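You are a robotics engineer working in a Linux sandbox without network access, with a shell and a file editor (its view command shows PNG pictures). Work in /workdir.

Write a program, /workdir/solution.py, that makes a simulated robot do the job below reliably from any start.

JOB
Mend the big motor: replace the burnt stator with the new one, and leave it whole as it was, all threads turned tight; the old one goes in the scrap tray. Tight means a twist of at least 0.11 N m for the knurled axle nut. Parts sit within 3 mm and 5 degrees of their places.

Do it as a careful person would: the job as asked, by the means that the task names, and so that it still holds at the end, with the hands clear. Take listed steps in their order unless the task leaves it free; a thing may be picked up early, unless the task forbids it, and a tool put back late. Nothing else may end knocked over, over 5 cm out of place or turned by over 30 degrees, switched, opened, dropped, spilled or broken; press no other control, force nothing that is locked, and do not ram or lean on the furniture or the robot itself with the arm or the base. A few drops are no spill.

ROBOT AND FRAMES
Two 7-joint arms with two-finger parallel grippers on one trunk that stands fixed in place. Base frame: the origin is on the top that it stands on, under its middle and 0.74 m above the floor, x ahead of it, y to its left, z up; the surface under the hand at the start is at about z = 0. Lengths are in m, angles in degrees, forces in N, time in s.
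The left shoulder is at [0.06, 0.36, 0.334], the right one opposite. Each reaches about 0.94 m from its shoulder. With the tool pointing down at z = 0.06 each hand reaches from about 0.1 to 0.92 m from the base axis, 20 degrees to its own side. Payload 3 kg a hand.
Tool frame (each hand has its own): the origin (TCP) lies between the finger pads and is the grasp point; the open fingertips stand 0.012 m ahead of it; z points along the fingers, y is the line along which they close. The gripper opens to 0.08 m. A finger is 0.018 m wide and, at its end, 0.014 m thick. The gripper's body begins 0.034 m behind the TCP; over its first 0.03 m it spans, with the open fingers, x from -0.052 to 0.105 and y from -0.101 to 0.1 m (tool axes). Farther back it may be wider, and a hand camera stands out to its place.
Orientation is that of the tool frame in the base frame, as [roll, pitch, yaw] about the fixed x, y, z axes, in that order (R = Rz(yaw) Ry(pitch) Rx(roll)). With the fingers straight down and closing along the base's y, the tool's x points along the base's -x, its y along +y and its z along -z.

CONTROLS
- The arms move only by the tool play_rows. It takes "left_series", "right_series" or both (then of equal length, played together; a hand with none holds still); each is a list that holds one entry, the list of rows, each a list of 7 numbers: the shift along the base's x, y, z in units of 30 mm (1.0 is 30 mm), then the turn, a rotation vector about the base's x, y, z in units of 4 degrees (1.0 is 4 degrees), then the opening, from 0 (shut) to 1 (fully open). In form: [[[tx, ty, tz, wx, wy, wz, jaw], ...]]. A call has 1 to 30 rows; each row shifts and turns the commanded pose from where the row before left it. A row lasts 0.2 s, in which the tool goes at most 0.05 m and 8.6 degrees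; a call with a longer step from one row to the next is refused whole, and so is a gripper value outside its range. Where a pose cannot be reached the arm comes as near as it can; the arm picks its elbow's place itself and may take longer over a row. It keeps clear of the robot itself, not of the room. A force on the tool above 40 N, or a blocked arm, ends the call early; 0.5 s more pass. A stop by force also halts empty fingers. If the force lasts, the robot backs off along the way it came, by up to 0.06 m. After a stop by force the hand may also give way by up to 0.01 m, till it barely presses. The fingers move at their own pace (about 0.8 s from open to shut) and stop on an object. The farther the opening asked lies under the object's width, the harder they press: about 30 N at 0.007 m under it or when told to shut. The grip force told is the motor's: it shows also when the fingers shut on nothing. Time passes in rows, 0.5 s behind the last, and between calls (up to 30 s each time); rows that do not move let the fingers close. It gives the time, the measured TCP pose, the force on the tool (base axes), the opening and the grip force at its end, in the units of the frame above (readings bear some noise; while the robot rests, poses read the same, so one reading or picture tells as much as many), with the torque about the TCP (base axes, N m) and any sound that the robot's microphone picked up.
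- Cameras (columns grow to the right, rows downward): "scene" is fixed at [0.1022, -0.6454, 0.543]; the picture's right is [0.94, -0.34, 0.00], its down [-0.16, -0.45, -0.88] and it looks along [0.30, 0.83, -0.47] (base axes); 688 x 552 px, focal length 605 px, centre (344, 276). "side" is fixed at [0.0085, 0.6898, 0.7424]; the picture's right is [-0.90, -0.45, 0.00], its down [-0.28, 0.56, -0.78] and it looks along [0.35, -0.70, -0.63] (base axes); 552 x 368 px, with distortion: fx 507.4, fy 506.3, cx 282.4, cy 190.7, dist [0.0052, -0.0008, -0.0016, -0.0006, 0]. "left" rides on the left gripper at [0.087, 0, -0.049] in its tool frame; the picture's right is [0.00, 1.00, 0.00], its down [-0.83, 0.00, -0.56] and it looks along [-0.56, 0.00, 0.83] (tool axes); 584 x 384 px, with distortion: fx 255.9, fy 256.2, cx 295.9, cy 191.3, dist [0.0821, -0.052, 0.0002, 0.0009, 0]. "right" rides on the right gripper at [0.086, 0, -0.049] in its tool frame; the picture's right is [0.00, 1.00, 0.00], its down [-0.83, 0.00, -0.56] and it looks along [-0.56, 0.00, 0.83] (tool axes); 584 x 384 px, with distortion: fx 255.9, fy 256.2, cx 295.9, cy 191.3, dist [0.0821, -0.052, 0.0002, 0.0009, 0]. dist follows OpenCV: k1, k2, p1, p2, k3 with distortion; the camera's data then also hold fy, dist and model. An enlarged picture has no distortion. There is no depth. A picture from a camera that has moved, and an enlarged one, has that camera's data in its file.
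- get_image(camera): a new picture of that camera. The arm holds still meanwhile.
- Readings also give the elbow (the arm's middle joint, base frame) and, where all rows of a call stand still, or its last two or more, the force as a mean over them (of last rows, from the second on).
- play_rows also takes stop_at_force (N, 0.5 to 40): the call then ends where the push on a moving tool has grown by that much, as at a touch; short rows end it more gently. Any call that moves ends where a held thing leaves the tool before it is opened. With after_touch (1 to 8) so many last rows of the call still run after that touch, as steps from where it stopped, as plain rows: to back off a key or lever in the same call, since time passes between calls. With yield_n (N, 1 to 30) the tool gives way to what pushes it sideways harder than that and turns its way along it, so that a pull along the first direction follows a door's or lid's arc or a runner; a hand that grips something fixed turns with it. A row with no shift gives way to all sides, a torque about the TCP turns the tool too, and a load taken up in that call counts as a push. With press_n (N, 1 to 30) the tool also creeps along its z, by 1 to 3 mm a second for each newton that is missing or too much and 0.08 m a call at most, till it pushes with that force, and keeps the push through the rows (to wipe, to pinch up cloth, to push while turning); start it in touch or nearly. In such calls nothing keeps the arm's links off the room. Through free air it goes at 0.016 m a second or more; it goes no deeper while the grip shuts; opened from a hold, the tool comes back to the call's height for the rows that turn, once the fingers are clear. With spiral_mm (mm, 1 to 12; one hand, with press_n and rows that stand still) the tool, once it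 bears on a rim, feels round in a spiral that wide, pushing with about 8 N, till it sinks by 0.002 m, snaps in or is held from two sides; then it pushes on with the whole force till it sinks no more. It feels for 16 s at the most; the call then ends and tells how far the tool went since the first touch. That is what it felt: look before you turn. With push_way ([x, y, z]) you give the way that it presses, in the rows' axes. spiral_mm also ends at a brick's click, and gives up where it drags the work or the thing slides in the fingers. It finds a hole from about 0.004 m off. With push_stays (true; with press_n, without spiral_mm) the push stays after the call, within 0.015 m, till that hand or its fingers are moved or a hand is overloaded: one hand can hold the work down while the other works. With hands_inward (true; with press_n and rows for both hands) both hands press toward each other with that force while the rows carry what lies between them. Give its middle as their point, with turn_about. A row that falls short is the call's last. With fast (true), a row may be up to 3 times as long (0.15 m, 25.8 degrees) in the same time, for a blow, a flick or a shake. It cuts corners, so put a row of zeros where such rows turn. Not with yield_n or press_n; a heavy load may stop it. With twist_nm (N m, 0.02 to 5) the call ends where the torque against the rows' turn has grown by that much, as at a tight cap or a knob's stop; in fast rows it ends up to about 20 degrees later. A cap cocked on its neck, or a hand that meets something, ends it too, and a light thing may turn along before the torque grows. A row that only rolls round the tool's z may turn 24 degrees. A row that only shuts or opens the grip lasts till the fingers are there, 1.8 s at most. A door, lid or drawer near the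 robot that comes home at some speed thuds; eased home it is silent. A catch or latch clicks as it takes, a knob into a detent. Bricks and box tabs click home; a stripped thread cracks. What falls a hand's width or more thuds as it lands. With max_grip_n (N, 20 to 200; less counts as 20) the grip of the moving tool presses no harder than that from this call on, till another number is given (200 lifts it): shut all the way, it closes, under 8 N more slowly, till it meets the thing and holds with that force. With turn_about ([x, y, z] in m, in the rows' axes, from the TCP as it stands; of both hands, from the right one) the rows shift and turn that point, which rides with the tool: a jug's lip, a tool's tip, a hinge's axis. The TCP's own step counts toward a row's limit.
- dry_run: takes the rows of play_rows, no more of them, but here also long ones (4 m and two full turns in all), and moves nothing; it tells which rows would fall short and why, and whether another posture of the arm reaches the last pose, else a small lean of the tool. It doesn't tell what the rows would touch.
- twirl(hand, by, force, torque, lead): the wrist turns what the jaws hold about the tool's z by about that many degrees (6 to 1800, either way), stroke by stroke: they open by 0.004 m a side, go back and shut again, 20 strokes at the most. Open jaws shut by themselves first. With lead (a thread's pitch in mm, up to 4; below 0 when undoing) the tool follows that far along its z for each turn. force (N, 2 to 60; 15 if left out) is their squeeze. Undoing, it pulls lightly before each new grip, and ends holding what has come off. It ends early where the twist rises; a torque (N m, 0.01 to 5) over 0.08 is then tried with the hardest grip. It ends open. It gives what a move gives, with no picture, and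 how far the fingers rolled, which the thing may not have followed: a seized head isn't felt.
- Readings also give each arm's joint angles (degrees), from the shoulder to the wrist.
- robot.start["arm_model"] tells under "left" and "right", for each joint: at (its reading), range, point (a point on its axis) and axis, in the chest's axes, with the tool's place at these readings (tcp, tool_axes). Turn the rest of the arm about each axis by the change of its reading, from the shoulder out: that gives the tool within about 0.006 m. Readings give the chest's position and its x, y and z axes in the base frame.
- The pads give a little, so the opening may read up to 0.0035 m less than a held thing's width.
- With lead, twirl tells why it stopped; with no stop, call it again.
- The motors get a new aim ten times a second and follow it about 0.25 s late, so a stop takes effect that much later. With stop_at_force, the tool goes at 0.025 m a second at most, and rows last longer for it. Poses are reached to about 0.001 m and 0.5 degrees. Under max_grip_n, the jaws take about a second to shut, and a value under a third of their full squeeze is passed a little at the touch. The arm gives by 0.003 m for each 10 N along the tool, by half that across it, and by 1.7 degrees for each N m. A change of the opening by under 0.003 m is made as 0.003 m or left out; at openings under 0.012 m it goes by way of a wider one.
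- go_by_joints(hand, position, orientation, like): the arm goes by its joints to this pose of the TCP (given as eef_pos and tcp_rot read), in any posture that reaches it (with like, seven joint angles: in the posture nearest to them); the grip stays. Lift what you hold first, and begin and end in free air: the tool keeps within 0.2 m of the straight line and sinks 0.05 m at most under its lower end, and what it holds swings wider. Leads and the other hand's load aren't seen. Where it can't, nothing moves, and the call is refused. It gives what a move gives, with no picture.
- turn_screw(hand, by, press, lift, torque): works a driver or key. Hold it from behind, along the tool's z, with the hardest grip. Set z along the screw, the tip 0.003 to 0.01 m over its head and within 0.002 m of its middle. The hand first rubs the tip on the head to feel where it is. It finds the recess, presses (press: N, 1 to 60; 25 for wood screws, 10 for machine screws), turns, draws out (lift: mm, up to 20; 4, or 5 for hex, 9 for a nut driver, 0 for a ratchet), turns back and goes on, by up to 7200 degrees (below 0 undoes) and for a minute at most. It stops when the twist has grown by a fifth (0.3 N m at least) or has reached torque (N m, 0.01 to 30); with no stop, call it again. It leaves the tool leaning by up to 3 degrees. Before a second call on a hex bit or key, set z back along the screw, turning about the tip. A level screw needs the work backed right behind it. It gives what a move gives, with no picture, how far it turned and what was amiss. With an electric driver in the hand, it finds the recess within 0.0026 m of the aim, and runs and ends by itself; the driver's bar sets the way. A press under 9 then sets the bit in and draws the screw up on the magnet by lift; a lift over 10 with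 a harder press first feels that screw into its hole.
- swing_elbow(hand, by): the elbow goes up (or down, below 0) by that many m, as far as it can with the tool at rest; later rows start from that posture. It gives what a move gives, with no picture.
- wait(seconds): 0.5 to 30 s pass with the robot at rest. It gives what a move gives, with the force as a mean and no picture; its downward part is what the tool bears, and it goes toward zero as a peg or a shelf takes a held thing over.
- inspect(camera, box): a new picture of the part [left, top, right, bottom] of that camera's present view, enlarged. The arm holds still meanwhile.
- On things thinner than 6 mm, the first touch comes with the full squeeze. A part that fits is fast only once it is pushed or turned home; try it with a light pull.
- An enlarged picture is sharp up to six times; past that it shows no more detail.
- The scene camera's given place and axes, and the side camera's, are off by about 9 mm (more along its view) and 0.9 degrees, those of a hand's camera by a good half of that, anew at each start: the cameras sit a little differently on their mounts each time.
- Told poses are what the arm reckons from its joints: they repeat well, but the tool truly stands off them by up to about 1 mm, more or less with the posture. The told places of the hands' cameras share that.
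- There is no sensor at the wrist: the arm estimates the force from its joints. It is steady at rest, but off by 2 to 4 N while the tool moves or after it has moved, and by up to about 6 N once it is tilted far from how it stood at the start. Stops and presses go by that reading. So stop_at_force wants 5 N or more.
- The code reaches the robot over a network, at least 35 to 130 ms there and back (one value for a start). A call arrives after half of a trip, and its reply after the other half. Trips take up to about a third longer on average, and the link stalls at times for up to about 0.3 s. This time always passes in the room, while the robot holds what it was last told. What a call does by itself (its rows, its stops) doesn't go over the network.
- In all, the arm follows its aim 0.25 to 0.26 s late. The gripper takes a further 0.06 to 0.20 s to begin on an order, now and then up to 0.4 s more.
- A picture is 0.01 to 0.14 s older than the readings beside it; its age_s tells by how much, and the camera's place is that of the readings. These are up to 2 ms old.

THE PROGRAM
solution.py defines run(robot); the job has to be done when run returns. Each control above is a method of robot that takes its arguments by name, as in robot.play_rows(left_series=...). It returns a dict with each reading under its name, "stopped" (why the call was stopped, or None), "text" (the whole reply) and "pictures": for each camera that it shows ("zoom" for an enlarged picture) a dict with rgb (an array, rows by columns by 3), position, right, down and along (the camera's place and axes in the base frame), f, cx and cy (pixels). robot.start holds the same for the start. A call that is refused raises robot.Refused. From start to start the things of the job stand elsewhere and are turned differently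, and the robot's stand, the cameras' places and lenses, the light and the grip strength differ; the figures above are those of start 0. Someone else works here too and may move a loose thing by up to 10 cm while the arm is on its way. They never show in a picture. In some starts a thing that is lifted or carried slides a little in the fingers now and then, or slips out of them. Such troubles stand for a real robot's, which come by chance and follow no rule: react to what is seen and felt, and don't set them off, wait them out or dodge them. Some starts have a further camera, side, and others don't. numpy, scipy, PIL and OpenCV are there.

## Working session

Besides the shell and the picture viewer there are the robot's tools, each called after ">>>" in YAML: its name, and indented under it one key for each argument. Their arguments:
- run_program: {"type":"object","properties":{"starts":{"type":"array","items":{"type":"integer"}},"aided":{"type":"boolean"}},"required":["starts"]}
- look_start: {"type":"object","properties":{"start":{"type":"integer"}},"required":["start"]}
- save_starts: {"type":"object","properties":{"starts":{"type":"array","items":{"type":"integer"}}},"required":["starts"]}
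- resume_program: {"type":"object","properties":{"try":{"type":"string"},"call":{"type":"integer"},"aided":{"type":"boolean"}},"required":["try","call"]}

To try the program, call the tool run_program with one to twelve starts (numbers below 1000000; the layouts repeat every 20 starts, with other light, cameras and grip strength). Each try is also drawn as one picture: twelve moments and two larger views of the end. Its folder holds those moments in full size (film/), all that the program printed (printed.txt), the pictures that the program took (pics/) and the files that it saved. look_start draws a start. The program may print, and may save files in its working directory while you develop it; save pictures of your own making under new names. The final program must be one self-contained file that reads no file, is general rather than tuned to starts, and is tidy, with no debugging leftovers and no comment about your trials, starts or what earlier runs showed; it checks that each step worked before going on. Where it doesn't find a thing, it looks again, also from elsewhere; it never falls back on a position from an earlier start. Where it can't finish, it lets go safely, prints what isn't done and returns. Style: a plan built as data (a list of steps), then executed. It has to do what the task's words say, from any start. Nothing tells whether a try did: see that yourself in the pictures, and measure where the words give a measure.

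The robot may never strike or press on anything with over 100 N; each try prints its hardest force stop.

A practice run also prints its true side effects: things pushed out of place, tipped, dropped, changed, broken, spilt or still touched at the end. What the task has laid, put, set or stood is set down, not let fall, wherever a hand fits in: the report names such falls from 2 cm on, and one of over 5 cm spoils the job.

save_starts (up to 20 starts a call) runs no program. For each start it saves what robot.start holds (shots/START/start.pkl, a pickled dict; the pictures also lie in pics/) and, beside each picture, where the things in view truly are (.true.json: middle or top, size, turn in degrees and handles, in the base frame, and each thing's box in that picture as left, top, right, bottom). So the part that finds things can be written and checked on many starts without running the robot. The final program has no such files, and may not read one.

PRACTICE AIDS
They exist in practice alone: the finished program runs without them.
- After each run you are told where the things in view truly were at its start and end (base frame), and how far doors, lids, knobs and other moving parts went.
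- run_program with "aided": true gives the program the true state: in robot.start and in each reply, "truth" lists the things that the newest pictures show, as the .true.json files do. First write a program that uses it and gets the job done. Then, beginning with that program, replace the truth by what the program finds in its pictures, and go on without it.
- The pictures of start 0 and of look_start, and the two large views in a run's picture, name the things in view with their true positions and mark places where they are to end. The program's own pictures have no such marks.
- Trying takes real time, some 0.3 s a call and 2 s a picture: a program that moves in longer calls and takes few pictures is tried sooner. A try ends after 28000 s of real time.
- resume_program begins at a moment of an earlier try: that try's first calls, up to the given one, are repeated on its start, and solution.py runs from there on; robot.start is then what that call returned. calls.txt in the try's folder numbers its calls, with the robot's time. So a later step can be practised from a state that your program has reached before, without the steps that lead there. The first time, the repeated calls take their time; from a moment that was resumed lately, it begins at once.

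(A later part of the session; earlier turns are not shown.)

```bash
cd /workdir; ls; ls dev dev/src; wc -l dev/src/*.py; cat dev/build.sh
```

```text
dev
dump.py
pics
runs
shots
solution.py
start0
dev:
build.sh
data.py
lib.py
mk.sh
mont.py
plan_test.py
shots.py
src
src_v1
sub.py
t_cal.py
tr.sh
tri.py

dev/src:
10_data.py
20_arm.py
30_bench.py
40_vision.py
50_eyes_truth.py
55_moves.py
60_job.py
90_probe.py
x_left.py
x_post.py
x_prop.py
  189 dev/src/10_data.py
  127 dev/src/20_arm.py
  121 dev/src/30_bench.py
  126 dev/src/40_vision.py
  122 dev/src/50_eyes_truth.py
  196 dev/src/55_moves.py
  299 dev/src/60_job.py
   56 dev/src/90_probe.py
   16 dev/src/x_left.py
   24 dev/src/x_post.py
   15 dev/src/x_prop.py
 1291 total
#!/bin/bash
# build.sh truth|dev|final [extra files]
cd /workdir/dev/src; m=$1; shift
case $m in
 truth) cat 10_data.py 20_arm.py 30_bench.py 50_eyes_truth.py 55_moves.py 60_job.py "$@" 90_probe.py;;
 dev) cat 10_data.py 20_arm.py 30_bench.py 40_vision.py 50_eyes.py 55_moves.py 60_job.py "$@" 90_probe.py;;
 final) cat 10_data.py 20_arm.py 30_bench.py 40_vision.py 50_eyes.py 55_moves.py 60_job.py;;
esac > /workdir/solution.py
cd /workdir; python3 -c "import solution"
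```

```bash
cd /workdir; cat dev/src/10_data.py dev/src/20_arm.py
```

```text
"""Replace the burnt stator of the big motor, with the right arm and its hand camera.

A hand pose is [x, y, z, yaw, lean]: yaw turns the downward hand about the vertical, and lean
tips it about the line along which the fingers close, camera side up. Units: m, degrees, N.
"""
import heapq
from dataclasses import dataclass, replace
from functools import cached_property
from itertools import product

import cv2
import numpy as np
from scipy import ndimage
from scipy.optimize import least_squares
from scipy.spatial.transform import Rotation


@dataclass(frozen=True)
class Part:
    name: str
    radius: float
    height: float
    seat: float             # height of its underside in the whole motor
    hold: float             # height of the grasp point over its underside
    lean: float = 0.0       # lean of the hand that keeps the palm off the axle
    period: int = 0         # turn after which it looks the same; 0 for a plain ring
    two_sided: bool = True  # it fits either way up

    @property
    def opening(self):
        return np.hypot(2 * self.radius, self.height) + 0.014

    def half_height(self, tip):
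        return abs(heading(tip)) @ [self.height / 2, self.radius]


PROPELLER = Part("propeller", 0.019, 0.047, 0.085, 0.0215, period=180, two_sided=False)
NUT = Part("knurled nut", 0.011, 0.012, 0.099, 0.0135)
SPACER = Part("red spacer", 0.008, 0.014, 0.085, 0.0185)
BELL = Part("bell", 0.025, 0.040, 0.050, 0.034, period=30, two_sided=False)
BEARING = Part("bearing", 0.012, 0.008, 0.072, 0.0138)
COLLAR = Part("brass collar", 0.010, 0.008, 0.063, 0.014)
BURNT_STATOR = Part("burnt stator", 0.0205, 0.014, 0.049, 0.0208, lean=36, period=30)
NEW_STATOR = Part("new stator", 0.0205, 0.014, 0.049, 0.0208, lean=36, period=30)
OLD_MOTOR = (BURNT_STATOR, COLLAR, BEARING, BELL, SPACER, NUT, PROPELLER)
NEW_MOTOR = (NEW_STATOR, *OLD_MOTOR[1:])

PLAN = [
    ("move the left arm aside", "clear_left_arm"),
    ("find the motor, the new stator and the tray", "survey"),
    ("calibrate the hand camera on the motor", "calibrate"),
    ("pull off the propeller", "take_off", PROPELLER),
    ("unscrew the knurled nut", "take_off", NUT),
    ("take off the red spacer", "take_off", SPACER),
    ("take off the bell", "take_off", BELL),
    ("take off the bearing", "take_off", BEARING),
    ("take off the brass collar", "take_off", COLLAR),
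    ("put the burnt stator in the scrap tray", "scrap", BURNT_STATOR),
    ("fit the new stator", "put_on", NEW_STATOR),
    ("fit the brass collar", "put_on", COLLAR),
    ("fit the bearing", "put_on", BEARING),
    ("fit the bell", "put_on", BELL),
    ("fit the red spacer", "put_on", SPACER),
    ("screw on the knurled nut and turn it tight", "put_on", NUT),
    ("push on the propeller", "put_on", PROPELLER),
    ("see that the burnt stator still lies in the tray", "scrap", BURNT_STATOR),
    ("take the hand clear", "withdraw"),
]

AXLE_TOP, FLANGE_RADIUS = 0.111, 0.026
PLATE_HALF, PLATE_TOP = (0.055, 0.060), 0.008
TRAY_HALF, TRAY_FLOOR, TRAY_RIM = (0.055, 0.050), 0.004, 0.028
LEAFLET_HALF, LEAFLET_TOP, LEAFLET_SLOPE = (0.097, 0.210), 0.265, 1.83
BLADE_REACH = 0.127
THREAD_PITCH = 1.25       # mm
THREAD_START = 0.106      # underside of the nut when it rests on its thread
TIGHT = 0.11              # N m

SHOULDER = np.array([0.06, -0.36, 0.334])
LEFT_SHOULDER = np.array([0.06, 0.36])
CAMERA = np.array([0.087, 0, -0.049])   # in the tool frame
TABLE_VIEWS = [(0.27, -0.1), (0.27, 0.18), (0.36, 0.05), (0.2, 0.08), (0.28, 0.32), (0.42, -0.2)]
OPEN_SPACE = (0.30, -0.05, 0.22)
HIGH = 0.33               # the hand passes over everything at this height
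LEANS = (-20, -10, 0, 20, 36, 47)   # beyond these the camera or the palm would meet the table
RELEASE = 0.009           # the fingers open by this much to let go
TRIES = 8


class Setback(Exception):
    """Something went otherwise than planned; the step may be tried again."""


class Slip(Setback):
    """The held part has left the fingers."""


class Unfinished(Exception):
    """The job cannot go on."""


class OutOfReach(Unfinished):
    """The hand has no room round a part."""


def turn(axis, degrees):
    cos, sin = heading(degrees)
    rows = {"y": [[cos, 0, sin], [0, 1, 0], [-sin, 0, cos]], "z": [[cos, -sin, 0], [sin, cos, 0], [0, 0, 1]]}
    return np.array(rows[axis])


def tool_axes(yaw, lean):
    return turn("z", yaw) @ turn("y", 180 + lean)


def heading(degrees):
    return np.array([np.cos(np.radians(degrees)), np.sin(np.radians(degrees))])


def bearing_of(vector):
    return np.degrees(np.arctan2(vector[1], vector[0]))


def wrap(degrees, period=360):
    return (degrees + period / 2) % period - period / 2


def snapped(yaws, target, period):
    """The yaws, each turned to the nearest one that equals target give or take whole periods."""
    yaws = np.atleast_1d(yaws)
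    return np.unique(np.round(yaws + wrap(target - yaws, period), 2)) if period else yaws


def at_height(pose, z):
    return np.array([pose[0], pose[1], z, *pose[3:]])


@dataclass(frozen=True)
class Place:
    """Where a part is: its middle, its turn, and what it rests on."""
    centre: np.ndarray
    yaw: float = 0.0
    tip: float = 0.0        # 90: on its side with its top toward yaw; 180: upside down
    mounted: bool = False   # on the axle

    @property
    def axes(self):
        return turn("z", self.yaw) @ turn("y", self.tip)

    @property
    def flipped(self):
        return replace(self, yaw=self.yaw + 180, tip=180 - self.tip)


@dataclass(frozen=True)
class Grip:
    """How a part sits between the fingers: its middle and its axes in the tool frame."""
    offset: np.ndarray
    axes: np.ndarray

    @classmethod
    def on(cls, place, pose):
        hand = tool_axes(*pose[3:])
        return cls((place.centre - pose[:3]) @ hand, hand.T @ place.axes)

    def tip(self, lean):
        """How far from upright the part is at this lean of the hand."""
        return np.degrees(np.arccos(np.clip(tool_axes(0, lean)[2] @ self.axes[:, 2], -1, 1)))

    @property
    def lean(self):
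        """The lean of the hand at which the part is most nearly upright."""
        if abs(self.axes[1, 2]) > 0.7:
            return 20.0
        upright = bearing_of([-self.axes[2, 2], self.axes[0, 2]])
        return float(np.clip(wrap(upright - 13) + 13, LEANS[0], LEANS[-1]))

    @property
    def spin(self):
        """The part's yaw less the hand's."""
        return bearing_of(tool_axes(0, self.lean) @ self.axes[:, 1]) - 90

    def hand_pose(self, centre, yaw):
        return np.array([*(centre - tool_axes(yaw, self.lean) @ self.offset), yaw, self.lean])


def fingertip_depth(lean):
    """How far the fingers reach below the grasp point."""
    return abs(heading(lean)) @ [0.012, 0.009]


class Arm:
    """The right arm: straight moves, moves that feel for a touch, and the fingers."""

    def __init__(self, robot):
        self.robot = robot
        self.state = robot.start
        self.jaw = 1.0
        self.held_gap = None    # the opening while a part is carried
        self.aim_point, self.aim_axes = self.point, self.axes

    @property
    def point(self):
        return np.array(self.state["right_eef_pos"])

    @property
    def axes(self):
        return Rotation.from_euler("xyz", self.state["right_tcp_rot"], degrees=True).as_matrix()

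    @property
    def gap(self):
        return self.state["right_finger_gap"]

    @property
    def pose(self):
        """The pose that the arm is aiming at."""
        axes = self.aim_axes
        yaw = bearing_of([axes[1, 1], -axes[0, 1]])
        by_joints = bearing_of(self.point - SHOULDER) - self.state["right_joint angles"][6]
        lean = bearing_of([-axes[2, 2], axes[2, 0]])
        return np.array([*self.aim_point, by_joints + wrap(yaw - by_joints), lean])

    def call(self, control, **arguments):
        reply = getattr(self.robot, control)(**arguments)
        if "right_eef_pos" in reply:
            self.state = reply
        if self.held_gap and ("left the tool" in (reply["stopped"] or "") or self.gap < 0.6 * self.held_gap):
            self.held_gap = None
            self.take_aim()
            raise Slip("it slipped out of the fingers")
        return reply

    def take_aim(self, share=1.0):
        """Draw the aim that rows start from toward the measured pose."""
        swing = Rotation.from_matrix(self.axes @ self.aim_axes.T).as_rotvec()
        self.aim_axes = Rotation.from_rotvec(share * swing).as_matrix() @ self.aim_axes
        self.aim_point = self.aim_point + share * (self.point - self.aim_point)

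    def rows_to(self, poses):
        rows, point, axes = [], self.aim_point, self.aim_axes
        for pose in poses:
            next_axes = tool_axes(*pose[3:])
            swing = Rotation.from_matrix(next_axes @ axes.T).as_rotvec(degrees=True)
            rows.append([float(v) for v in (*(pose[:3] - point) / 0.03, *swing / 4, self.jaw)])
            point, axes = pose[:3], next_axes
        return rows

    def play(self, poses, **options):
        """Go through the poses; tell why the arm stopped, if it did."""
        for first in range(0, len(poses), 30):
            batch = poses[first:first + 30]
            reply = self.call("play_rows", right_series=[self.rows_to(batch)], **options)
            self.aim_point, self.aim_axes = batch[-1][:3], tool_axes(*batch[-1][3:])
            if reply["stopped"]:
                return reply["stopped"]
        return None

    def move(self, goal, step=0.035):
        """Go straight through free air, starting and ending gently."""
        for _ in range(2):
            span = goal - self.pose
            if np.abs(span / [0.0004, 0.0004, 0.001, 0.5, 0.5]).max() < 1:
                return
            count = int(np.ceil(max(np.linalg.norm(span[:3]) / step, np.linalg.norm(span[3:]) / 7.5))) + 2
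            rise = np.arange(1, count + 1)
            pace = np.minimum(3, np.minimum(rise, rise[::-1]))
            stopped = self.play(self.pose + np.outer(np.cumsum(pace) / pace.sum(), span))
            if not stopped and np.linalg.norm(self.point - goal[:3]) < 0.003:
                return self.take_aim(0.25)
            self.take_aim()
            if stopped:
                raise Setback(f"the arm was {stopped}")
        raise Setback("the arm fell short")

    def feel(self, z, force=6, pace=0.004):
        """Go straight up or down to z; tell whether a touch ended the move."""
        start = self.pose
        gently = z + np.clip(start[2] - z, 0, 0.006)
        heights = [*np.linspace(start[2], gently, int(abs(gently - start[2]) / pace) + 2)[1:],
                   *np.linspace(gently, z, int((gently - z) / 0.0015) + 1)[1:]]
        if not self.play([at_height(start, height) for height in heights], stop_at_force=force):
            return False
        self.aim_point = np.array([*start[:2], self.point[2]])
        return True

    def stand(self, count, **options):
        return self.call("play_rows", right_series=[[[0.0] * 6 + [self.jaw]] * count], **options)

    def press(self, force, rows=5, **options):
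        reply = self.stand(rows, press_n=force, push_way=[0, 0, -1], **options)
        self.take_aim()
        return reply

    def twirl(self, by, **options):
        self.held_gap = None
        reply = self.call("twirl", hand="right", by=by, force=30, lead=float(np.sign(by)) * THREAD_PITCH, **options)
        self.take_aim()
        self.jaw = 0.0 if "still held" in (reply["stopped"] or "") else self.gap / 0.08
        return reply

    def set_gap(self, gap):
        self.held_gap = None
        jaw = float(min(1.0, gap / 0.08))
        if jaw != self.jaw or not jaw:
            self.jaw = jaw
            self.stand(3)

    def reaches(self, poses):
        """Whether the arm can go through these poses, one after another."""
        way, last = [], self.pose
        for pose in poses:
            count = int(max(np.linalg.norm(pose[:3] - last[:3]) / 0.15, abs(pose[3] - last[3]) / 45)) + 1
            way += list(np.linspace(last, pose, count + 1)[1:])
            last = pose
        reply = self.call("dry_run", right_series=[self.rows_to(way)])
        return "right hand would fall short" not in reply
```

```bash
cd /workdir; cat dev/src/30_bench.py dev/src/40_vision.py dev/src/50_eyes_truth.py
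```

```text
def box_points(xs, ys, zs, step=0.009):
    """Points on the faces of a box."""
    lines = [np.linspace(*ends, int(abs(ends[1] - ends[0]) / step) + 2) for ends in (xs, ys, zs)]
    grid = np.stack(np.meshgrid(*lines, indexing="ij"), axis=-1)
    shell = np.ones(grid.shape[:3], bool)
    shell[1:-1, 1:-1, 1:-1] = False
    return grid[shell]


def hand_points(gap):
    """The hand's outline in the tool frame: body, clamp, camera, wrist and fingers."""
    boxes = [box_points((-0.03, 0.03), (-0.104, 0.104), (-0.075, -0.036)),
             box_points((-0.03, 0.03), (-0.104, 0.104), (-0.112, -0.075), 0.03),
             box_points((-0.052, -0.03), (-0.018, 0.018), (-0.08, -0.042)),
             box_points((0.03, 0.105), (-0.015, 0.015), (-0.06, -0.034)),
             box_points((-0.07, 0.07), (-0.07, 0.07), (-0.30, -0.115), 0.035)]
    for side in (-1, 1):
        inner = side * gap / 2
        for thickness, zs in ((0.015, (-0.006, 0.012)), (0.020, (-0.014, -0.010)), (0.026, (-0.036, -0.020))):
            boxes.append(box_points((-0.009, 0.009), (inner, inner + side * thickness), zs, 0.007))
    return np.vstack(boxes)


def ring(radius, z, count=24):
    angles = np.arange(count) * 360 / count
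    return np.column_stack([radius * heading(angles).T, np.full(count, z)])


def part_points(part):
    """A part's outline about its middle."""
    points = [ring(part.radius, -part.height / 2), ring(part.radius, part.height / 2)]
    if part is PROPELLER:
        points.append(box_points((-0.016, 0.016), (-BLADE_REACH, BLADE_REACH), (-0.008, 0.012)))
    return np.vstack(points)


def block(centre, top, half=(0, 0), yaw=0, radius=0, slope=0):
    """An upright obstacle: a rounded box, whose front may slope back."""
    return [centre[0], centre[1], yaw, *half, radius, top, slope]


def clearance(points, blocks):
    """The least distance between the points and the obstacles."""
    x, y, yaw, half_x, half_y, radius, top, slope = np.array(blocks).T[:, :, None]
    cos, sin = heading(yaw)
    east, north, z = points[:, 0] - x, points[:, 1] - y, points[:, 2]
    along, across = east * cos + north * sin, north * cos - east * sin
    beside = np.hypot(np.maximum(abs(along) - half_x, 0), np.maximum(abs(across) - half_y, 0)) - radius
    off_slope = np.where(slope > 0, (z - slope * (along + half_x)) / np.hypot(1, slope), -1)
    return np.maximum(beside, np.maximum(z - top, off_slope)).min()


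ROBOT_BLOCKS = [block((0, 0), 0.05, radius=0.05), block((-0.03, 0), 0.105, (0.097, 0.019), radius=0.005),
                block((-0.06, 0), 0.6, (0.07, 0.02)),
                *(block((0.06, y), 0.45, radius=0.08) for y in (-0.36, 0.36)),
                *(block((-0.01, y), 0.03, (0.08, 0.10)) for y in (-0.36, 0.36))]


class Bench:
    """What has been seen on the table, and the room that it leaves to the hand."""

    def __init__(self):
        self.axle = None        # x, y
        self.plate_yaw = 0.0
        self.tray = None        # Place
        self.leaflet = None     # Place of the middle of its foot, yaw toward its back
        self.table = None       # TableMap
        self.places = {}        # Part -> Place; a held or lost part has none
        self.home_yaw = {}      # Part -> its turn in the whole motor

    def on_axle(self, part, underside=None, yaw=None):
        z = (part.seat if underside is None else underside) + part.height / 2
        yaw = self.home_yaw.get(part, 0.0) if yaw is None else yaw
        return Place(np.array([*self.axle, z]), yaw, mounted=True)

    def blocks(self, without=None, motor=True):
        blocks = list(ROBOT_BLOCKS)
        if self.leaflet:
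            middle = self.leaflet.centre[:2] + LEAFLET_HALF[0] * heading(self.leaflet.yaw)
            blocks.append(block(middle, LEAFLET_TOP, LEAFLET_HALF, self.leaflet.yaw, slope=LEAFLET_SLOPE))
        if self.table:
            blocks.append(block((self.table.far_edge + 0.1, 0), 1.0, (0.1, 1.0)))
        if self.tray:
            for quarter in range(4):
                yaw = self.tray.yaw + 90 * quarter
                wall = self.tray.centre[:2] + (TRAY_HALF[quarter % 2] - 0.002) * heading(yaw)
                blocks.append(block(wall, TRAY_RIM, (0, TRAY_HALF[1 - quarter % 2]), yaw, 0.003))
        if self.axle is not None and motor:
            blocks += [block(self.axle, PLATE_TOP, PLATE_HALF, self.plate_yaw),
                       block(self.axle, 0.049, radius=FLANGE_RADIUS), block(self.axle, AXLE_TOP, radius=0.008)]
        for part, place in self.places.items():
            if part is without or (place.mounted and not motor):
                continue
            top = place.centre[2] + part.half_height(place.tip)
            reach = np.hypot(part.radius, part.height / 2 * heading(place.tip)[1])
            blocks.append(block(place.centre, top, radius=reach))
            if part is PROPELLER:
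                blocks.append(block(place.centre, place.centre[2] + 0.014, (0.016, BLADE_REACH), place.yaw))
        return blocks


def room(pose, shape, blocks):
    """Clearance of a shape given in the tool frame, with the hand at pose."""
    return clearance(pose[:3] + shape @ tool_axes(*pose[3:]).T, blocks)


def strain(pose):
    """How awkward a pose is: wrist too near, too far, rolled far, or back by the trunk."""
    wrist = pose[:3] - 0.21 * tool_axes(*pose[3:])[:, 2]
    reach = np.linalg.norm((wrist - SHOULDER)[:2])
    roll = bearing_of(wrist - SHOULDER) - pose[3]
    by_trunk = max(0, 0.15 - wrist[0]) + max(0, 0.25 - np.hypot(wrist[0] - SHOULDER[0], wrist[1] + SHOULDER[1]))
    return max(0, 0.46 - reach) * 0.7 + 2 * max(0, reach - 0.68) + max(0, abs(roll + 45) - 110) / 500 + 2 * by_trunk


def yaws_at(point, step=5):
    """The yaws that the wrist's roll allows over a point."""
    middle = bearing_of(point[:2] - SHOULDER[:2]) + 45
    return np.arange(np.ceil((middle - 145) / step) * step, middle + 145, step)


class View:
    """A picture with its camera, whose place and axes are corrected by the calibration."""

    def __init__(self, picture, correction):
        self.picture = picture
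        self.frame = np.array(picture["rgb"].shape[1::-1])
        self.aim(correction)

    def aim(self, correction):
        axes = np.array([self.picture[name] for name in ("right", "down", "along")]).T
        self.position = self.picture["position"] + axes @ correction[:3]
        self.axes = axes @ Rotation.from_rotvec(correction[3:]).as_matrix()

    def project(self, points):
        seen = (points - self.position) @ self.axes
        depth = np.maximum(seen[..., 2], 1e-3)
        x, y = seen[..., 0] / depth, seen[..., 1] / depth
        if "dist" in self.picture:
            k1, k2, p1, p2, k3 = self.picture["dist"]
            r2 = np.minimum(x * x + y * y, 2.0)
            gain = 1 + r2 * (k1 + r2 * (k2 + r2 * k3))
            x, y = (x * gain + 2 * p1 * x * y + p2 * (r2 + 2 * x * x),
                    y * gain + 2 * p2 * x * y + p1 * (r2 + 2 * y * y))
        f = self.picture["f"]
        return np.stack([self.picture["cx"] + f * x, self.picture["cy"] + self.picture.get("fy", f) * y], -1) - 0.5

    def scale(self, point):
        """Pixels to the metre at a point."""
        return self.picture["f"] / max(0.03, (point - self.position) @ self.axes[:, 2])

    def normals(self, points, tangents):
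        """The picture's directions across edges."""
        along = self.project(points + 0.0005 * tangents) - self.project(points)
        return along[:, ::-1] * [-1, 1] / (np.linalg.norm(along, axis=1, keepdims=True) + 1e-9)

    def read(self, image, points, *layer):
        """An image's values where the points show; 0 outside the picture."""
        pixels = np.rint(self.project(points)).astype(int)
        within = np.clip(pixels, 0, self.frame - 1)
        return image[(*layer, within[..., 1], within[..., 0])] * (within == pixels).all(axis=-1)

    @cached_property
    def light(self):
        return np.log(cv2.GaussianBlur(self.picture["rgb"].astype(np.float32), (0, 0), 0.9) + 12)

    @cached_property
    def colours(self):
        """A mask for each colour that the things have."""
        red, green, blue = np.moveaxis(self.light, -1, 0)
        reddish, bluish, value = red - green, blue - green, np.exp(self.light.max(axis=-1)) - 12
        table = (bluish - reddish > 0.14) & (reddish < -0.08) & (bluish > -0.08) & (bluish < 0.3)
        plain = ~table & (abs(reddish) < 0.22) & (abs(bluish + 0.06) < 0.22)
        masks = dict(table=table, pale=plain & (value > 90), dark=~table & (value < 105) & (plain | (value < 45)),
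                     red=(reddish > 0.3) & (reddish + 1.3 * bluish > 0), green=(reddish < -0.15) & (bluish < -0.12),
                     yellow=(bluish < -0.3) & (reddish > -0.1) & (reddish + 1.3 * bluish < 0),
                     blue=(bluish > 0.3) & (reddish < -0.25))
        return {name: mask.astype(np.float32) for name, mask in masks.items()}

    def edge_maps(self, blur):
        """How clear an edge there is at each pixel, for each of 12 directions across it."""
        light = cv2.GaussianBlur(self.light, (0, 0), blur)
        dx, dy = (cv2.Sobel(light, -1, *order) * np.hypot(blur, 0.9) / 8 for order in ((1, 0), (0, 1)))
        xx, xy, yy = (dx * dx).mean(axis=-1), (dx * dy).mean(axis=-1), (dy * dy).mean(axis=-1)
        across = np.sqrt(np.abs([xx * c * c + 2 * xy * c * s + yy * s * s for c, s in heading(np.arange(12) * 15).T]))
        clear = np.maximum(across - 1.5 * np.roll(across, 6, axis=0), 0).astype(np.float32)
        return clear / (clear + 0.035)

    def edge_score(self, maps, points, tangents, shifts):
        """How well the edges show in the picture, at each of the shifts."""
        direction = np.rint(bearing_of(self.normals(points + shifts.mean(axis=0), tangents).T) / 15).astype(int) % 12
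        return self.read(maps, points + shifts[:, None], direction).mean(axis=1)

    def edges_near(self, points, tangents, reach, shade=None):
        """The clearest edge within reach pixels of each point: its pixel, normal and weight.

        With shade, a mix of the three colours, only a fall of that shade along the normal counts.
        """
        pixels, normals = self.project(points), self.normals(points, tangents)
        steps = np.arange(-reach - 0.5, reach + 0.6, 0.25)
        lines = (pixels[:, None] + steps[:, None] * normals[:, None]).astype(np.float32)
        profile = sum(cv2.remap(self.light, lines + np.float32(aside * normals[:, None, ::-1] * [-1, 1]), None,
                                cv2.INTER_LINEAR, borderMode=cv2.BORDER_REPLICATE) for aside in (-1.5, 0, 1.5)) / 3
        change, steps = profile[:, :-4] - profile[:, 4:], steps[2:-2]
        strength = np.linalg.norm(change, axis=-1) / 3 ** 0.5 if shade is None else np.maximum(change @ shade, 0)
        best = np.argmax(strength * np.exp(-0.7 * (steps / reach) ** 2), axis=1)
        found, strength = pixels + steps[best, None] * normals, strength[np.arange(len(best)), best]
        usable = ((found > 2) & (found < self.frame - 3)).all(axis=1) & (abs(steps[best]) < reach - 0.3)
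        return found, normals, usable * strength / (strength + 0.02)


def fit_edges(views, edges_of, start, spread, reaches, shade=None):
    """Adjust parameters till the edges that they predict lie on those in the pictures.

    edges_of(view, parameters, chosen_at) gives points and tangents; spread says how far each
    parameter is expected to be off. Gives the parameters and the share of edge points that fit.
    """
    values = start = np.array(start, float)
    for reach in reaches:
        found = [view.edges_near(*edges_of(view, values, values), reach, shade) for view in views]
        weights = np.concatenate([weight for *_, weight in found])

        def misses(steps, chosen_at=values):
            return np.concatenate([((view.project(edges_of(view, start + steps * spread, chosen_at)[0]) - pixels)
                                    * normals).sum(axis=1) for view, (pixels, normals, _) in zip(views, found)])

        def residuals(steps):
            miss = misses(steps) / (0.25 * reach)
            return np.concatenate([weights * np.sign(miss) * np.sqrt(np.log1p(miss ** 2)), steps])

        steps = least_squares(residuals, (values - start) / spread, max_nfev=12).x
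        share = np.mean((abs(misses(steps)) < 0.5 * reach) & (weights > 0.4))
        values = start + steps * spread
    return values, share


def rectangle(place, half, z, count=24):
    """Points and tangents of a level rectangle's edges, whose normals in a picture point outward."""
    points, tangents = [], []
    for quarter in range(4):
        axes = turn("z", place.yaw + 90 * quarter)
        along = np.linspace(-1, 1, count) * (half[1 - quarter % 2] - 0.007)
        points += [axes @ [half[quarter % 2], y, z] for y in along]
        tangents += [axes[:, 1]] * count
    return np.array(points) + place.centre, np.array(tangents)


class View:
    """A picture with its camera, corrected by the calibration."""

    def __init__(self, picture, correction):
        self.picture = picture
        self.rgb = picture["rgb"]
        self.aim(correction)

    def aim(self, correction):
        axes = np.array([self.picture[name] for name in ("right", "down", "along")]).T
        self.position = self.picture["position"] + axes @ correction[:3]
        self.axes = axes @ Rotation.from_rotvec(correction[3:]).as_matrix()

    def project(self, points):
        seen = (points - self.position) @ self.axes
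        depth = np.maximum(seen[..., 2], 1e-3)
        x, y = seen[..., 0] / depth, seen[..., 1] / depth
        if "dist" in self.picture:
            k1, k2, p1, p2, k3 = self.picture["dist"]
            r2 = np.minimum(x * x + y * y, 2.0)
            gain = 1 + r2 * (k1 + r2 * (k2 + r2 * k3))
            x, y = (x * gain + 2 * p1 * x * y + p2 * (r2 + 2 * x * x),
                    y * gain + 2 * p2 * x * y + p1 * (r2 + 2 * y * y))
        f = self.picture["f"]
        return np.stack([self.picture["cx"] + f * x, self.picture["cy"] + self.picture.get("fy", f) * y], -1) - 0.5


TRUE = {PROPELLER: "large black propeller", NUT: "knurled axle nut", SPACER: "red spacer", BELL: "motor bell",
        BEARING: "ball bearing", COLLAR: "brass collar", BURNT_STATOR: "burnt stator", NEW_STATOR: "new stator"}


class FakeTable:
    def __init__(s, axle): s.far_edge = axle[0] + 0.42; s.axle = axle
    def is_bare(s, points, margin): return points[:, 0].min() > s.axle[0] - 0.3


class Eyes:
    def __init__(self, arm, bench):
        self.arm, self.bench = arm, bench
        self.correction = np.zeros(6)
        start = arm.state["pictures"]["right"]
        self.mount = {name: arm.axes.T @ start[name] for name in ("right", "down", "along")}
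        self.offset = arm.axes.T @ (start["position"] - arm.point)
        self.lens = start
        self.T = {t["name"]: t for t in arm.state.get("truth", [])}

    def note(self, reply):
        self.now = {t["name"]: t for t in reply.get("truth", [])}
        self.T.update(self.now)

    def wide(self):
        reply = self.arm.call("get_image", camera="right"); self.note(reply)
        return View(reply["pictures"]["right"], self.correction)

    def close(self, point, size):
        axes = self.arm.axes
        live = View({**self.lens, **{name: axes @ axis for name, axis in self.mount.items()},
                     "position": self.arm.point + axes @ self.offset}, self.correction)
        frame = np.array(live.rgb.shape[1::-1])
        height = self.lens["f"] * size / max(0.03, (point - live.position) @ live.axes[:, 2])
        extent = frame * np.clip(height / frame[1], 1 / 6, 1)
        corner = np.clip(live.project(point) - extent / 2, 0, frame - extent)
        reply = self.arm.call("inspect", camera="right", box=[int(v) for v in (*corner, *(corner + extent))]); self.note(reply)
        return View(reply["pictures"]["zoom"], self.correction)

    def true_place(self, part):
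        t = self.now.get(TRUE[part])
        if not t: return None
        c = np.array(t["centre"], float)
        if t["tilt"] > 3: print("  TILTED", t["centre"], t["yaw"], t["tilt"], t["size"], t["foot_top_z"])
        mounted = np.linalg.norm(c[:2] - self.bench.axle) < 0.006 and c[2] > 0.045
        if mounted: c[:2] = self.bench.axle
        tip = t["tilt"]
        if part.two_sided and tip > 135: tip = 180 - tip
        if tip < 4: tip = 0
        if not mounted and not tip and c[2] < part.height / 2 + 0.001: c[2] = part.height / 2
        return Place(c, t["yaw"] + 90, tip, mounted=bool(mounted))

    def survey(self, views):
        b, T = self.bench, self.T
        b.axle = np.array(T["motor bell"]["centre"][:2]); b.axle[1] = round((b.axle[1] - 0.0275) / 0.05) * 0.05 + 0.0275
        t = T["lift scrap"]; b.tray = Place(np.array([*t["top"][:2], 0.0]), t["yaw"])
        t = T["motor leaflet"]; yaw = t["yaw"] + 90
        b.leaflet = Place(np.array([*(np.array(t["centre"][:2]) - 0.097 * heading(yaw)), 0]), yaw)
        b.table = FakeTable(b.axle)
        for part in OLD_MOTOR + (NEW_STATOR,):
            b.home_yaw[part] = 0.0
        for part in OLD_MOTOR:
            b.places[part] = b.on_axle(part)
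        t = T["new stator"]; b.places[NEW_STATOR] = Place(np.array(t["centre"]), t["yaw"] + 90)
        return True

    def calibrate(self, views): return True

    def measure(self, part, place):
        self.close(place.centre, max(0.06, 4 * part.radius) if part is not PROPELLER else 0.2)
        seen = self.true_place(part)
        if seen and np.linalg.norm(seen.centre - place.centre) < 0.015: return seen

    def find(self, part, near):
        self.wide()
        seen = self.true_place(part)
        if seen: self.close(seen.centre, 0.08)
        return seen

    def find_tray(self):
        self.wide()
        t = self.T["lift scrap"]
        return Place(np.array([*t["top"][:2], 0.0]), t["yaw"])

    def in_hand(self, part, grip):
        self.close(self.arm.point + self.arm.axes @ grip.offset, max(0.05, 3.6 * part.radius))
        t = self.now.get(TRUE[part])
        if not t: print("  no truth for the held part"); return grip
        off = self.arm.axes.T @ (np.array(t["centre"]) - self.arm.point)
        d = np.linalg.norm(off - grip.offset)
        tilt = min(t["tilt"], 180 - t["tilt"])
        if d > 0.003 or tilt > 2: print("  SLID", np.round(off - grip.offset, 4), t["tilt"])
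        if d > 0.028: return None
        return Grip(off if d > 0.0017 else grip.offset, tool_axes(0, grip.lean).T @ turn("z", t["yaw"] + 90 - self.arm.pose[3]))
```

```bash
cd /workdir; cat dev/src/55_moves.py
```

```text
class Hand:
    """Moves the hand about the bench, and takes and lets go of parts."""

    def __init__(self, arm, bench):
        self.arm, self.bench = arm, bench
        self.held = None        # Part
        self.grip = None        # Grip

    def shape(self, gap=None):
        """The hand with what it holds, in the tool frame."""
        points = hand_points(max(self.arm.gap, 0.01) if gap is None else gap)
        if self.held:
            points = np.vstack([points, self.grip.offset + part_points(self.held) @ self.grip.axes.T])
        return points

    def way_over(self, corners):
        """Up, across by the corners and down, no higher than the obstacles call for."""
        corners = [self.arm.pose, *corners]
        shape, blocks = self.shape(), self.bench.blocks()
        z = max(corner[2] for corner in corners)
        for start, end in zip(corners, corners[1:]):
            span = end - start
            count = int(max(np.linalg.norm(span[:2]) / 0.015, np.abs(span[3:]).max() / 8)) + 2
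            for pose in np.linspace(start, end, count):
                while z < HIGH and room(at_height(pose, z), shape, blocks) < (0.012 if count > 2 else 0.002):
                    z += 0.01
        return [at_height(corner, z) for corner in corners] + [corners[-1]]

    def way_to(self, goal, then=()):
        """The simplest way to a pose that the arm can follow, if there is one."""
        start = self.arm.pose
        detours = [[], [at_height(goal, max(goal[2], OPEN_SPACE[2]))],
                   [np.array([*goal[:3], *start[3:]])], [np.array([*start[:3], *goal[3:]])],
                   [np.array([*OPEN_SPACE, *start[3:]]), np.array([*OPEN_SPACE, *goal[3:]])]]
        for detour in detours:
            way = self.way_over([*detour, goal])
            if self.arm.reaches([*way, *then]):
                return way
        return None

    def travel(self, goal):
        way = self.way_to(goal)
        if not way:
            raise Setback("the arm has no way there")
        for pose in way:
            self.arm.move(pose)

    def best(self, options, gap, blocks, least=0.002):
        """The cheapest of the (cost, pose, ...) options that has room and can be reached."""
        shape, refused = self.shape(gap), []
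        queue = [(cost + strain(pose), number, None) for number, (cost, pose, *_) in enumerate(options)]
        heapq.heapify(queue)
        while queue and len(refused) < 40:
            cost, number, heeded = heapq.heappop(queue)
            pose = options[number][1]
            if heeded is None:
                space = room(pose, shape, blocks)
                if space >= least:
                    heapq.heappush(queue, (cost + 15 * max(0, 0.015 - space), number, 0))
            elif heeded < len(refused):
                unlike = np.linalg.norm((refused[heeded:] - pose) / [0.06, 0.06, 0.06, 40, 30], axis=1)
                heapq.heappush(queue, (cost + 0.2 * np.maximum(0, 1 - unlike).sum(), number, len(refused)))
            elif self.way_to(at_height(pose, pose[2] + 0.045), then=[pose]):
                return options[number][1:]
            else:
                refused.append(pose)
        return None

    def bring_camera_over(self, point, z=HIGH):
        """Hold the camera over a point, looking down as straight as the arm allows."""
        options = []
        for lean in (34, 17, 0):
            for yaw in yaws_at(np.array(point), 30):
                camera = tool_axes(yaw, lean) @ CAMERA
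                cost = (34 - lean) / 100 + abs(yaw - 90) / 500
                options.append((cost, np.array([*(point - camera[:2]), z, yaw, lean])))
        choice = self.best(options, None, self.bench.blocks(), 0.015)
        if choice:
            self.travel(choice[0])

    def grasp_options(self, part, place):
        """Ways to take a part, each with a cost for what it leaves to be put right."""
        yaws = yaws_at(place.centre)
        if part is PROPELLER:
            yaws = snapped(yaws, place.yaw + 90, 180)
        elif 20 < place.tip < 160:
            yaws = np.union1d(yaws[::3], snapped(yaws, place.yaw, 90))
        underside = place.centre[2] - part.half_height(place.tip)
        hold = part.radius + 0.003 if 45 < place.tip < 135 else part.hold
        shifts = [s for s in (-0.008, -0.004, 0, 0.004, 0.007) if abs(s) <= 2 * part.half_height(place.tip) - 0.004]
        liked = 90 if place.mounted else self.arm.pose[3]
        for lean, shift in [(part.lean, 0)] if place.mounted else product(LEANS, shifts):
            z = underside + max(hold, fingertip_depth(lean) + 0.0015)
            for yaw in yaws:
                pose = np.array([*(place.centre[:2] - shift * heading(yaw)), z, yaw, lean])
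                grip = Grip.on(place, pose)
                if place.tip < 20:
                    cost = 0.6 * (lean != part.lean or shift != 0) + 15 * abs(shift)
                else:
                    askew = abs(wrap(yaw - place.yaw, 90)) > 1 and place.tip < 160
                    cost = grip.tip(grip.lean) / 150 + 15 * abs(shift - 0.007) + 0.2 * askew
                yield cost + abs(yaw - liked) / 3000, pose, grip

    def grasp_for(self, part, place):
        """The hand's pose and the grip for taking a part from its place."""
        options = list(self.grasp_options(part, place))
        if part.two_sided and place.tip > 45:
            options += self.grasp_options(part, place.flipped)
        choice = self.best(options, part.opening, self.bench.blocks(part, motor=not place.mounted))
        if not choice:
            raise OutOfReach(f"the hand cannot get at the {part.name}")
        return choice

    def lower_round(self, part, place, pose):
        """Bring the open fingers down round a part."""
        self.arm.set_gap(part.opening)
        top = max(place.centre[2] + part.half_height(place.tip), AXLE_TOP * place.mounted)
        self.arm.move(at_height(pose, top + 0.022), step=0.02)
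        if self.arm.feel(pose[2], force=8) and self.arm.point[2] > pose[2] + 0.002:
            raise Setback("the fingers met something on their way down")

    def shut_on(self, part, place):
        self.arm.set_gap(0)
        least, most = 2 * part.radius - 0.005, 2 * part.radius + 0.002
        if place.tip:
            least, most = min(least, part.height - 0.005), part.opening - 0.008
        if not least < self.arm.gap < most:
            raise Setback(f"the fingers shut to {self.arm.gap:.4f} m")

    def lift(self, part, place, grip):
        """Lift a gripped part off the axle, or off the table and out from under the motor."""
        self.held, self.grip, self.arm.held_gap = part, grip, self.arm.gap
        del self.bench.places[part]
        pose, outward = self.arm.pose, place.centre[:2] - self.bench.axle
        under = FLANGE_RADIUS + part.opening / 2 - np.linalg.norm(outward)
        if under > 0 and not place.mounted:
            self.arm.move(pose + [0, 0, 0.003, 0, 0])
            self.arm.move(pose + [*(under * heading(bearing_of(outward))), 0.003, 0, 0], step=0.005)
        rise = AXLE_TOP + 0.012 - place.centre[2] + part.height / 2 if place.mounted else 0
        if self.arm.feel(self.arm.point[2] + max(rise, 0.015), force=30):
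            raise Setback("it does not come free")

    def run_thread(self, way, **options):
        """Twirl the nut down (way 1) or up (way -1) its thread; tell why that ended."""
        pose = self.arm.pose
        for _ in range(2 * TRIES):
            reply = self.arm.twirl(1800 * way, **options)
            print("  .twirl", reply["stopped"], reply["fingers rolled"], self.arm.point)
            if reply["stopped"]:
                return reply["stopped"]
            travel = abs(reply["fingers rolled"]) / 360 * THREAD_PITCH / 1000
            pose[2] = np.clip(pose[2] - way * travel, NUT.seat + NUT.hold, THREAD_START + NUT.hold)
            self.arm.move(np.array([*pose[:3], self.arm.pose[3], 0]), step=0.01)
        return "no end of the thread was felt"

    def slide_down(self, home, slack):
        """Lower the hand to the height home, feeling for the hole wherever the part catches."""
        for _ in range(4):
            touched = self.arm.feel(home - 0.002)
            print("  .insert", touched, round(self.arm.point[2] - home, 4), self.arm.state["right_ft_force"])
            if not touched or self.arm.point[2] < home + slack:
                return
            reply = self.arm.press(6 if self.held is NUT else 8, spiral_mm=4)
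            print("  spiral", reply["stopped"], round(self.arm.point[2] - home, 4))
        raise Setback("it does not go down the axle")

    def standing_pose(self, spot, yaw):
        """The hand's pose in which the held part, as upright as may be, touches down at a spot."""
        grip = self.grip
        pose = grip.hand_pose(spot + [0, 0, self.held.half_height(grip.tip(grip.lean))], yaw)
        return at_height(pose, max(pose[2], spot[2] + fingertip_depth(grip.lean)))

    def set_down(self, spot, yaw):
        """Lower the held part until it stands, and let go."""
        pose = self.standing_pose(spot, yaw)
        tip = 90 * round(self.grip.tip(self.grip.lean) / 90)
        self.arm.move(at_height(pose, self.arm.pose[2]), step=0.02)
        last_touch = np.inf
        while self.arm.feel(pose[2] - 0.001, force=5) and pose[2] + 0.003 < self.arm.point[2] < last_touch - 0.002:
            last_touch = self.arm.point[2]
        self.let_go(self.held, Place(spot + [0, 0, self.held.half_height(tip)], yaw + self.grip.spin, tip))

    def let_go(self, part, place):
        self.held, self.bench.places[part] = None, place
        self.arm.set_gap(self.arm.gap + RELEASE)
        top = max(place.centre[2] + part.half_height(place.tip), AXLE_TOP * place.mounted)
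        self.arm.move(at_height(self.arm.pose, max(top + 0.03, self.arm.point[2] + 0.045)), step=0.02)

    def back_off(self, part):
        """After a setback: open the hand unless it still holds the part, and rise."""
        if not self.arm.held_gap:
            self.held = None
            self.arm.set_gap(part.opening)
        self.arm.feel(max(self.arm.point[2], AXLE_TOP + part.hold + 0.02), force=15)
```

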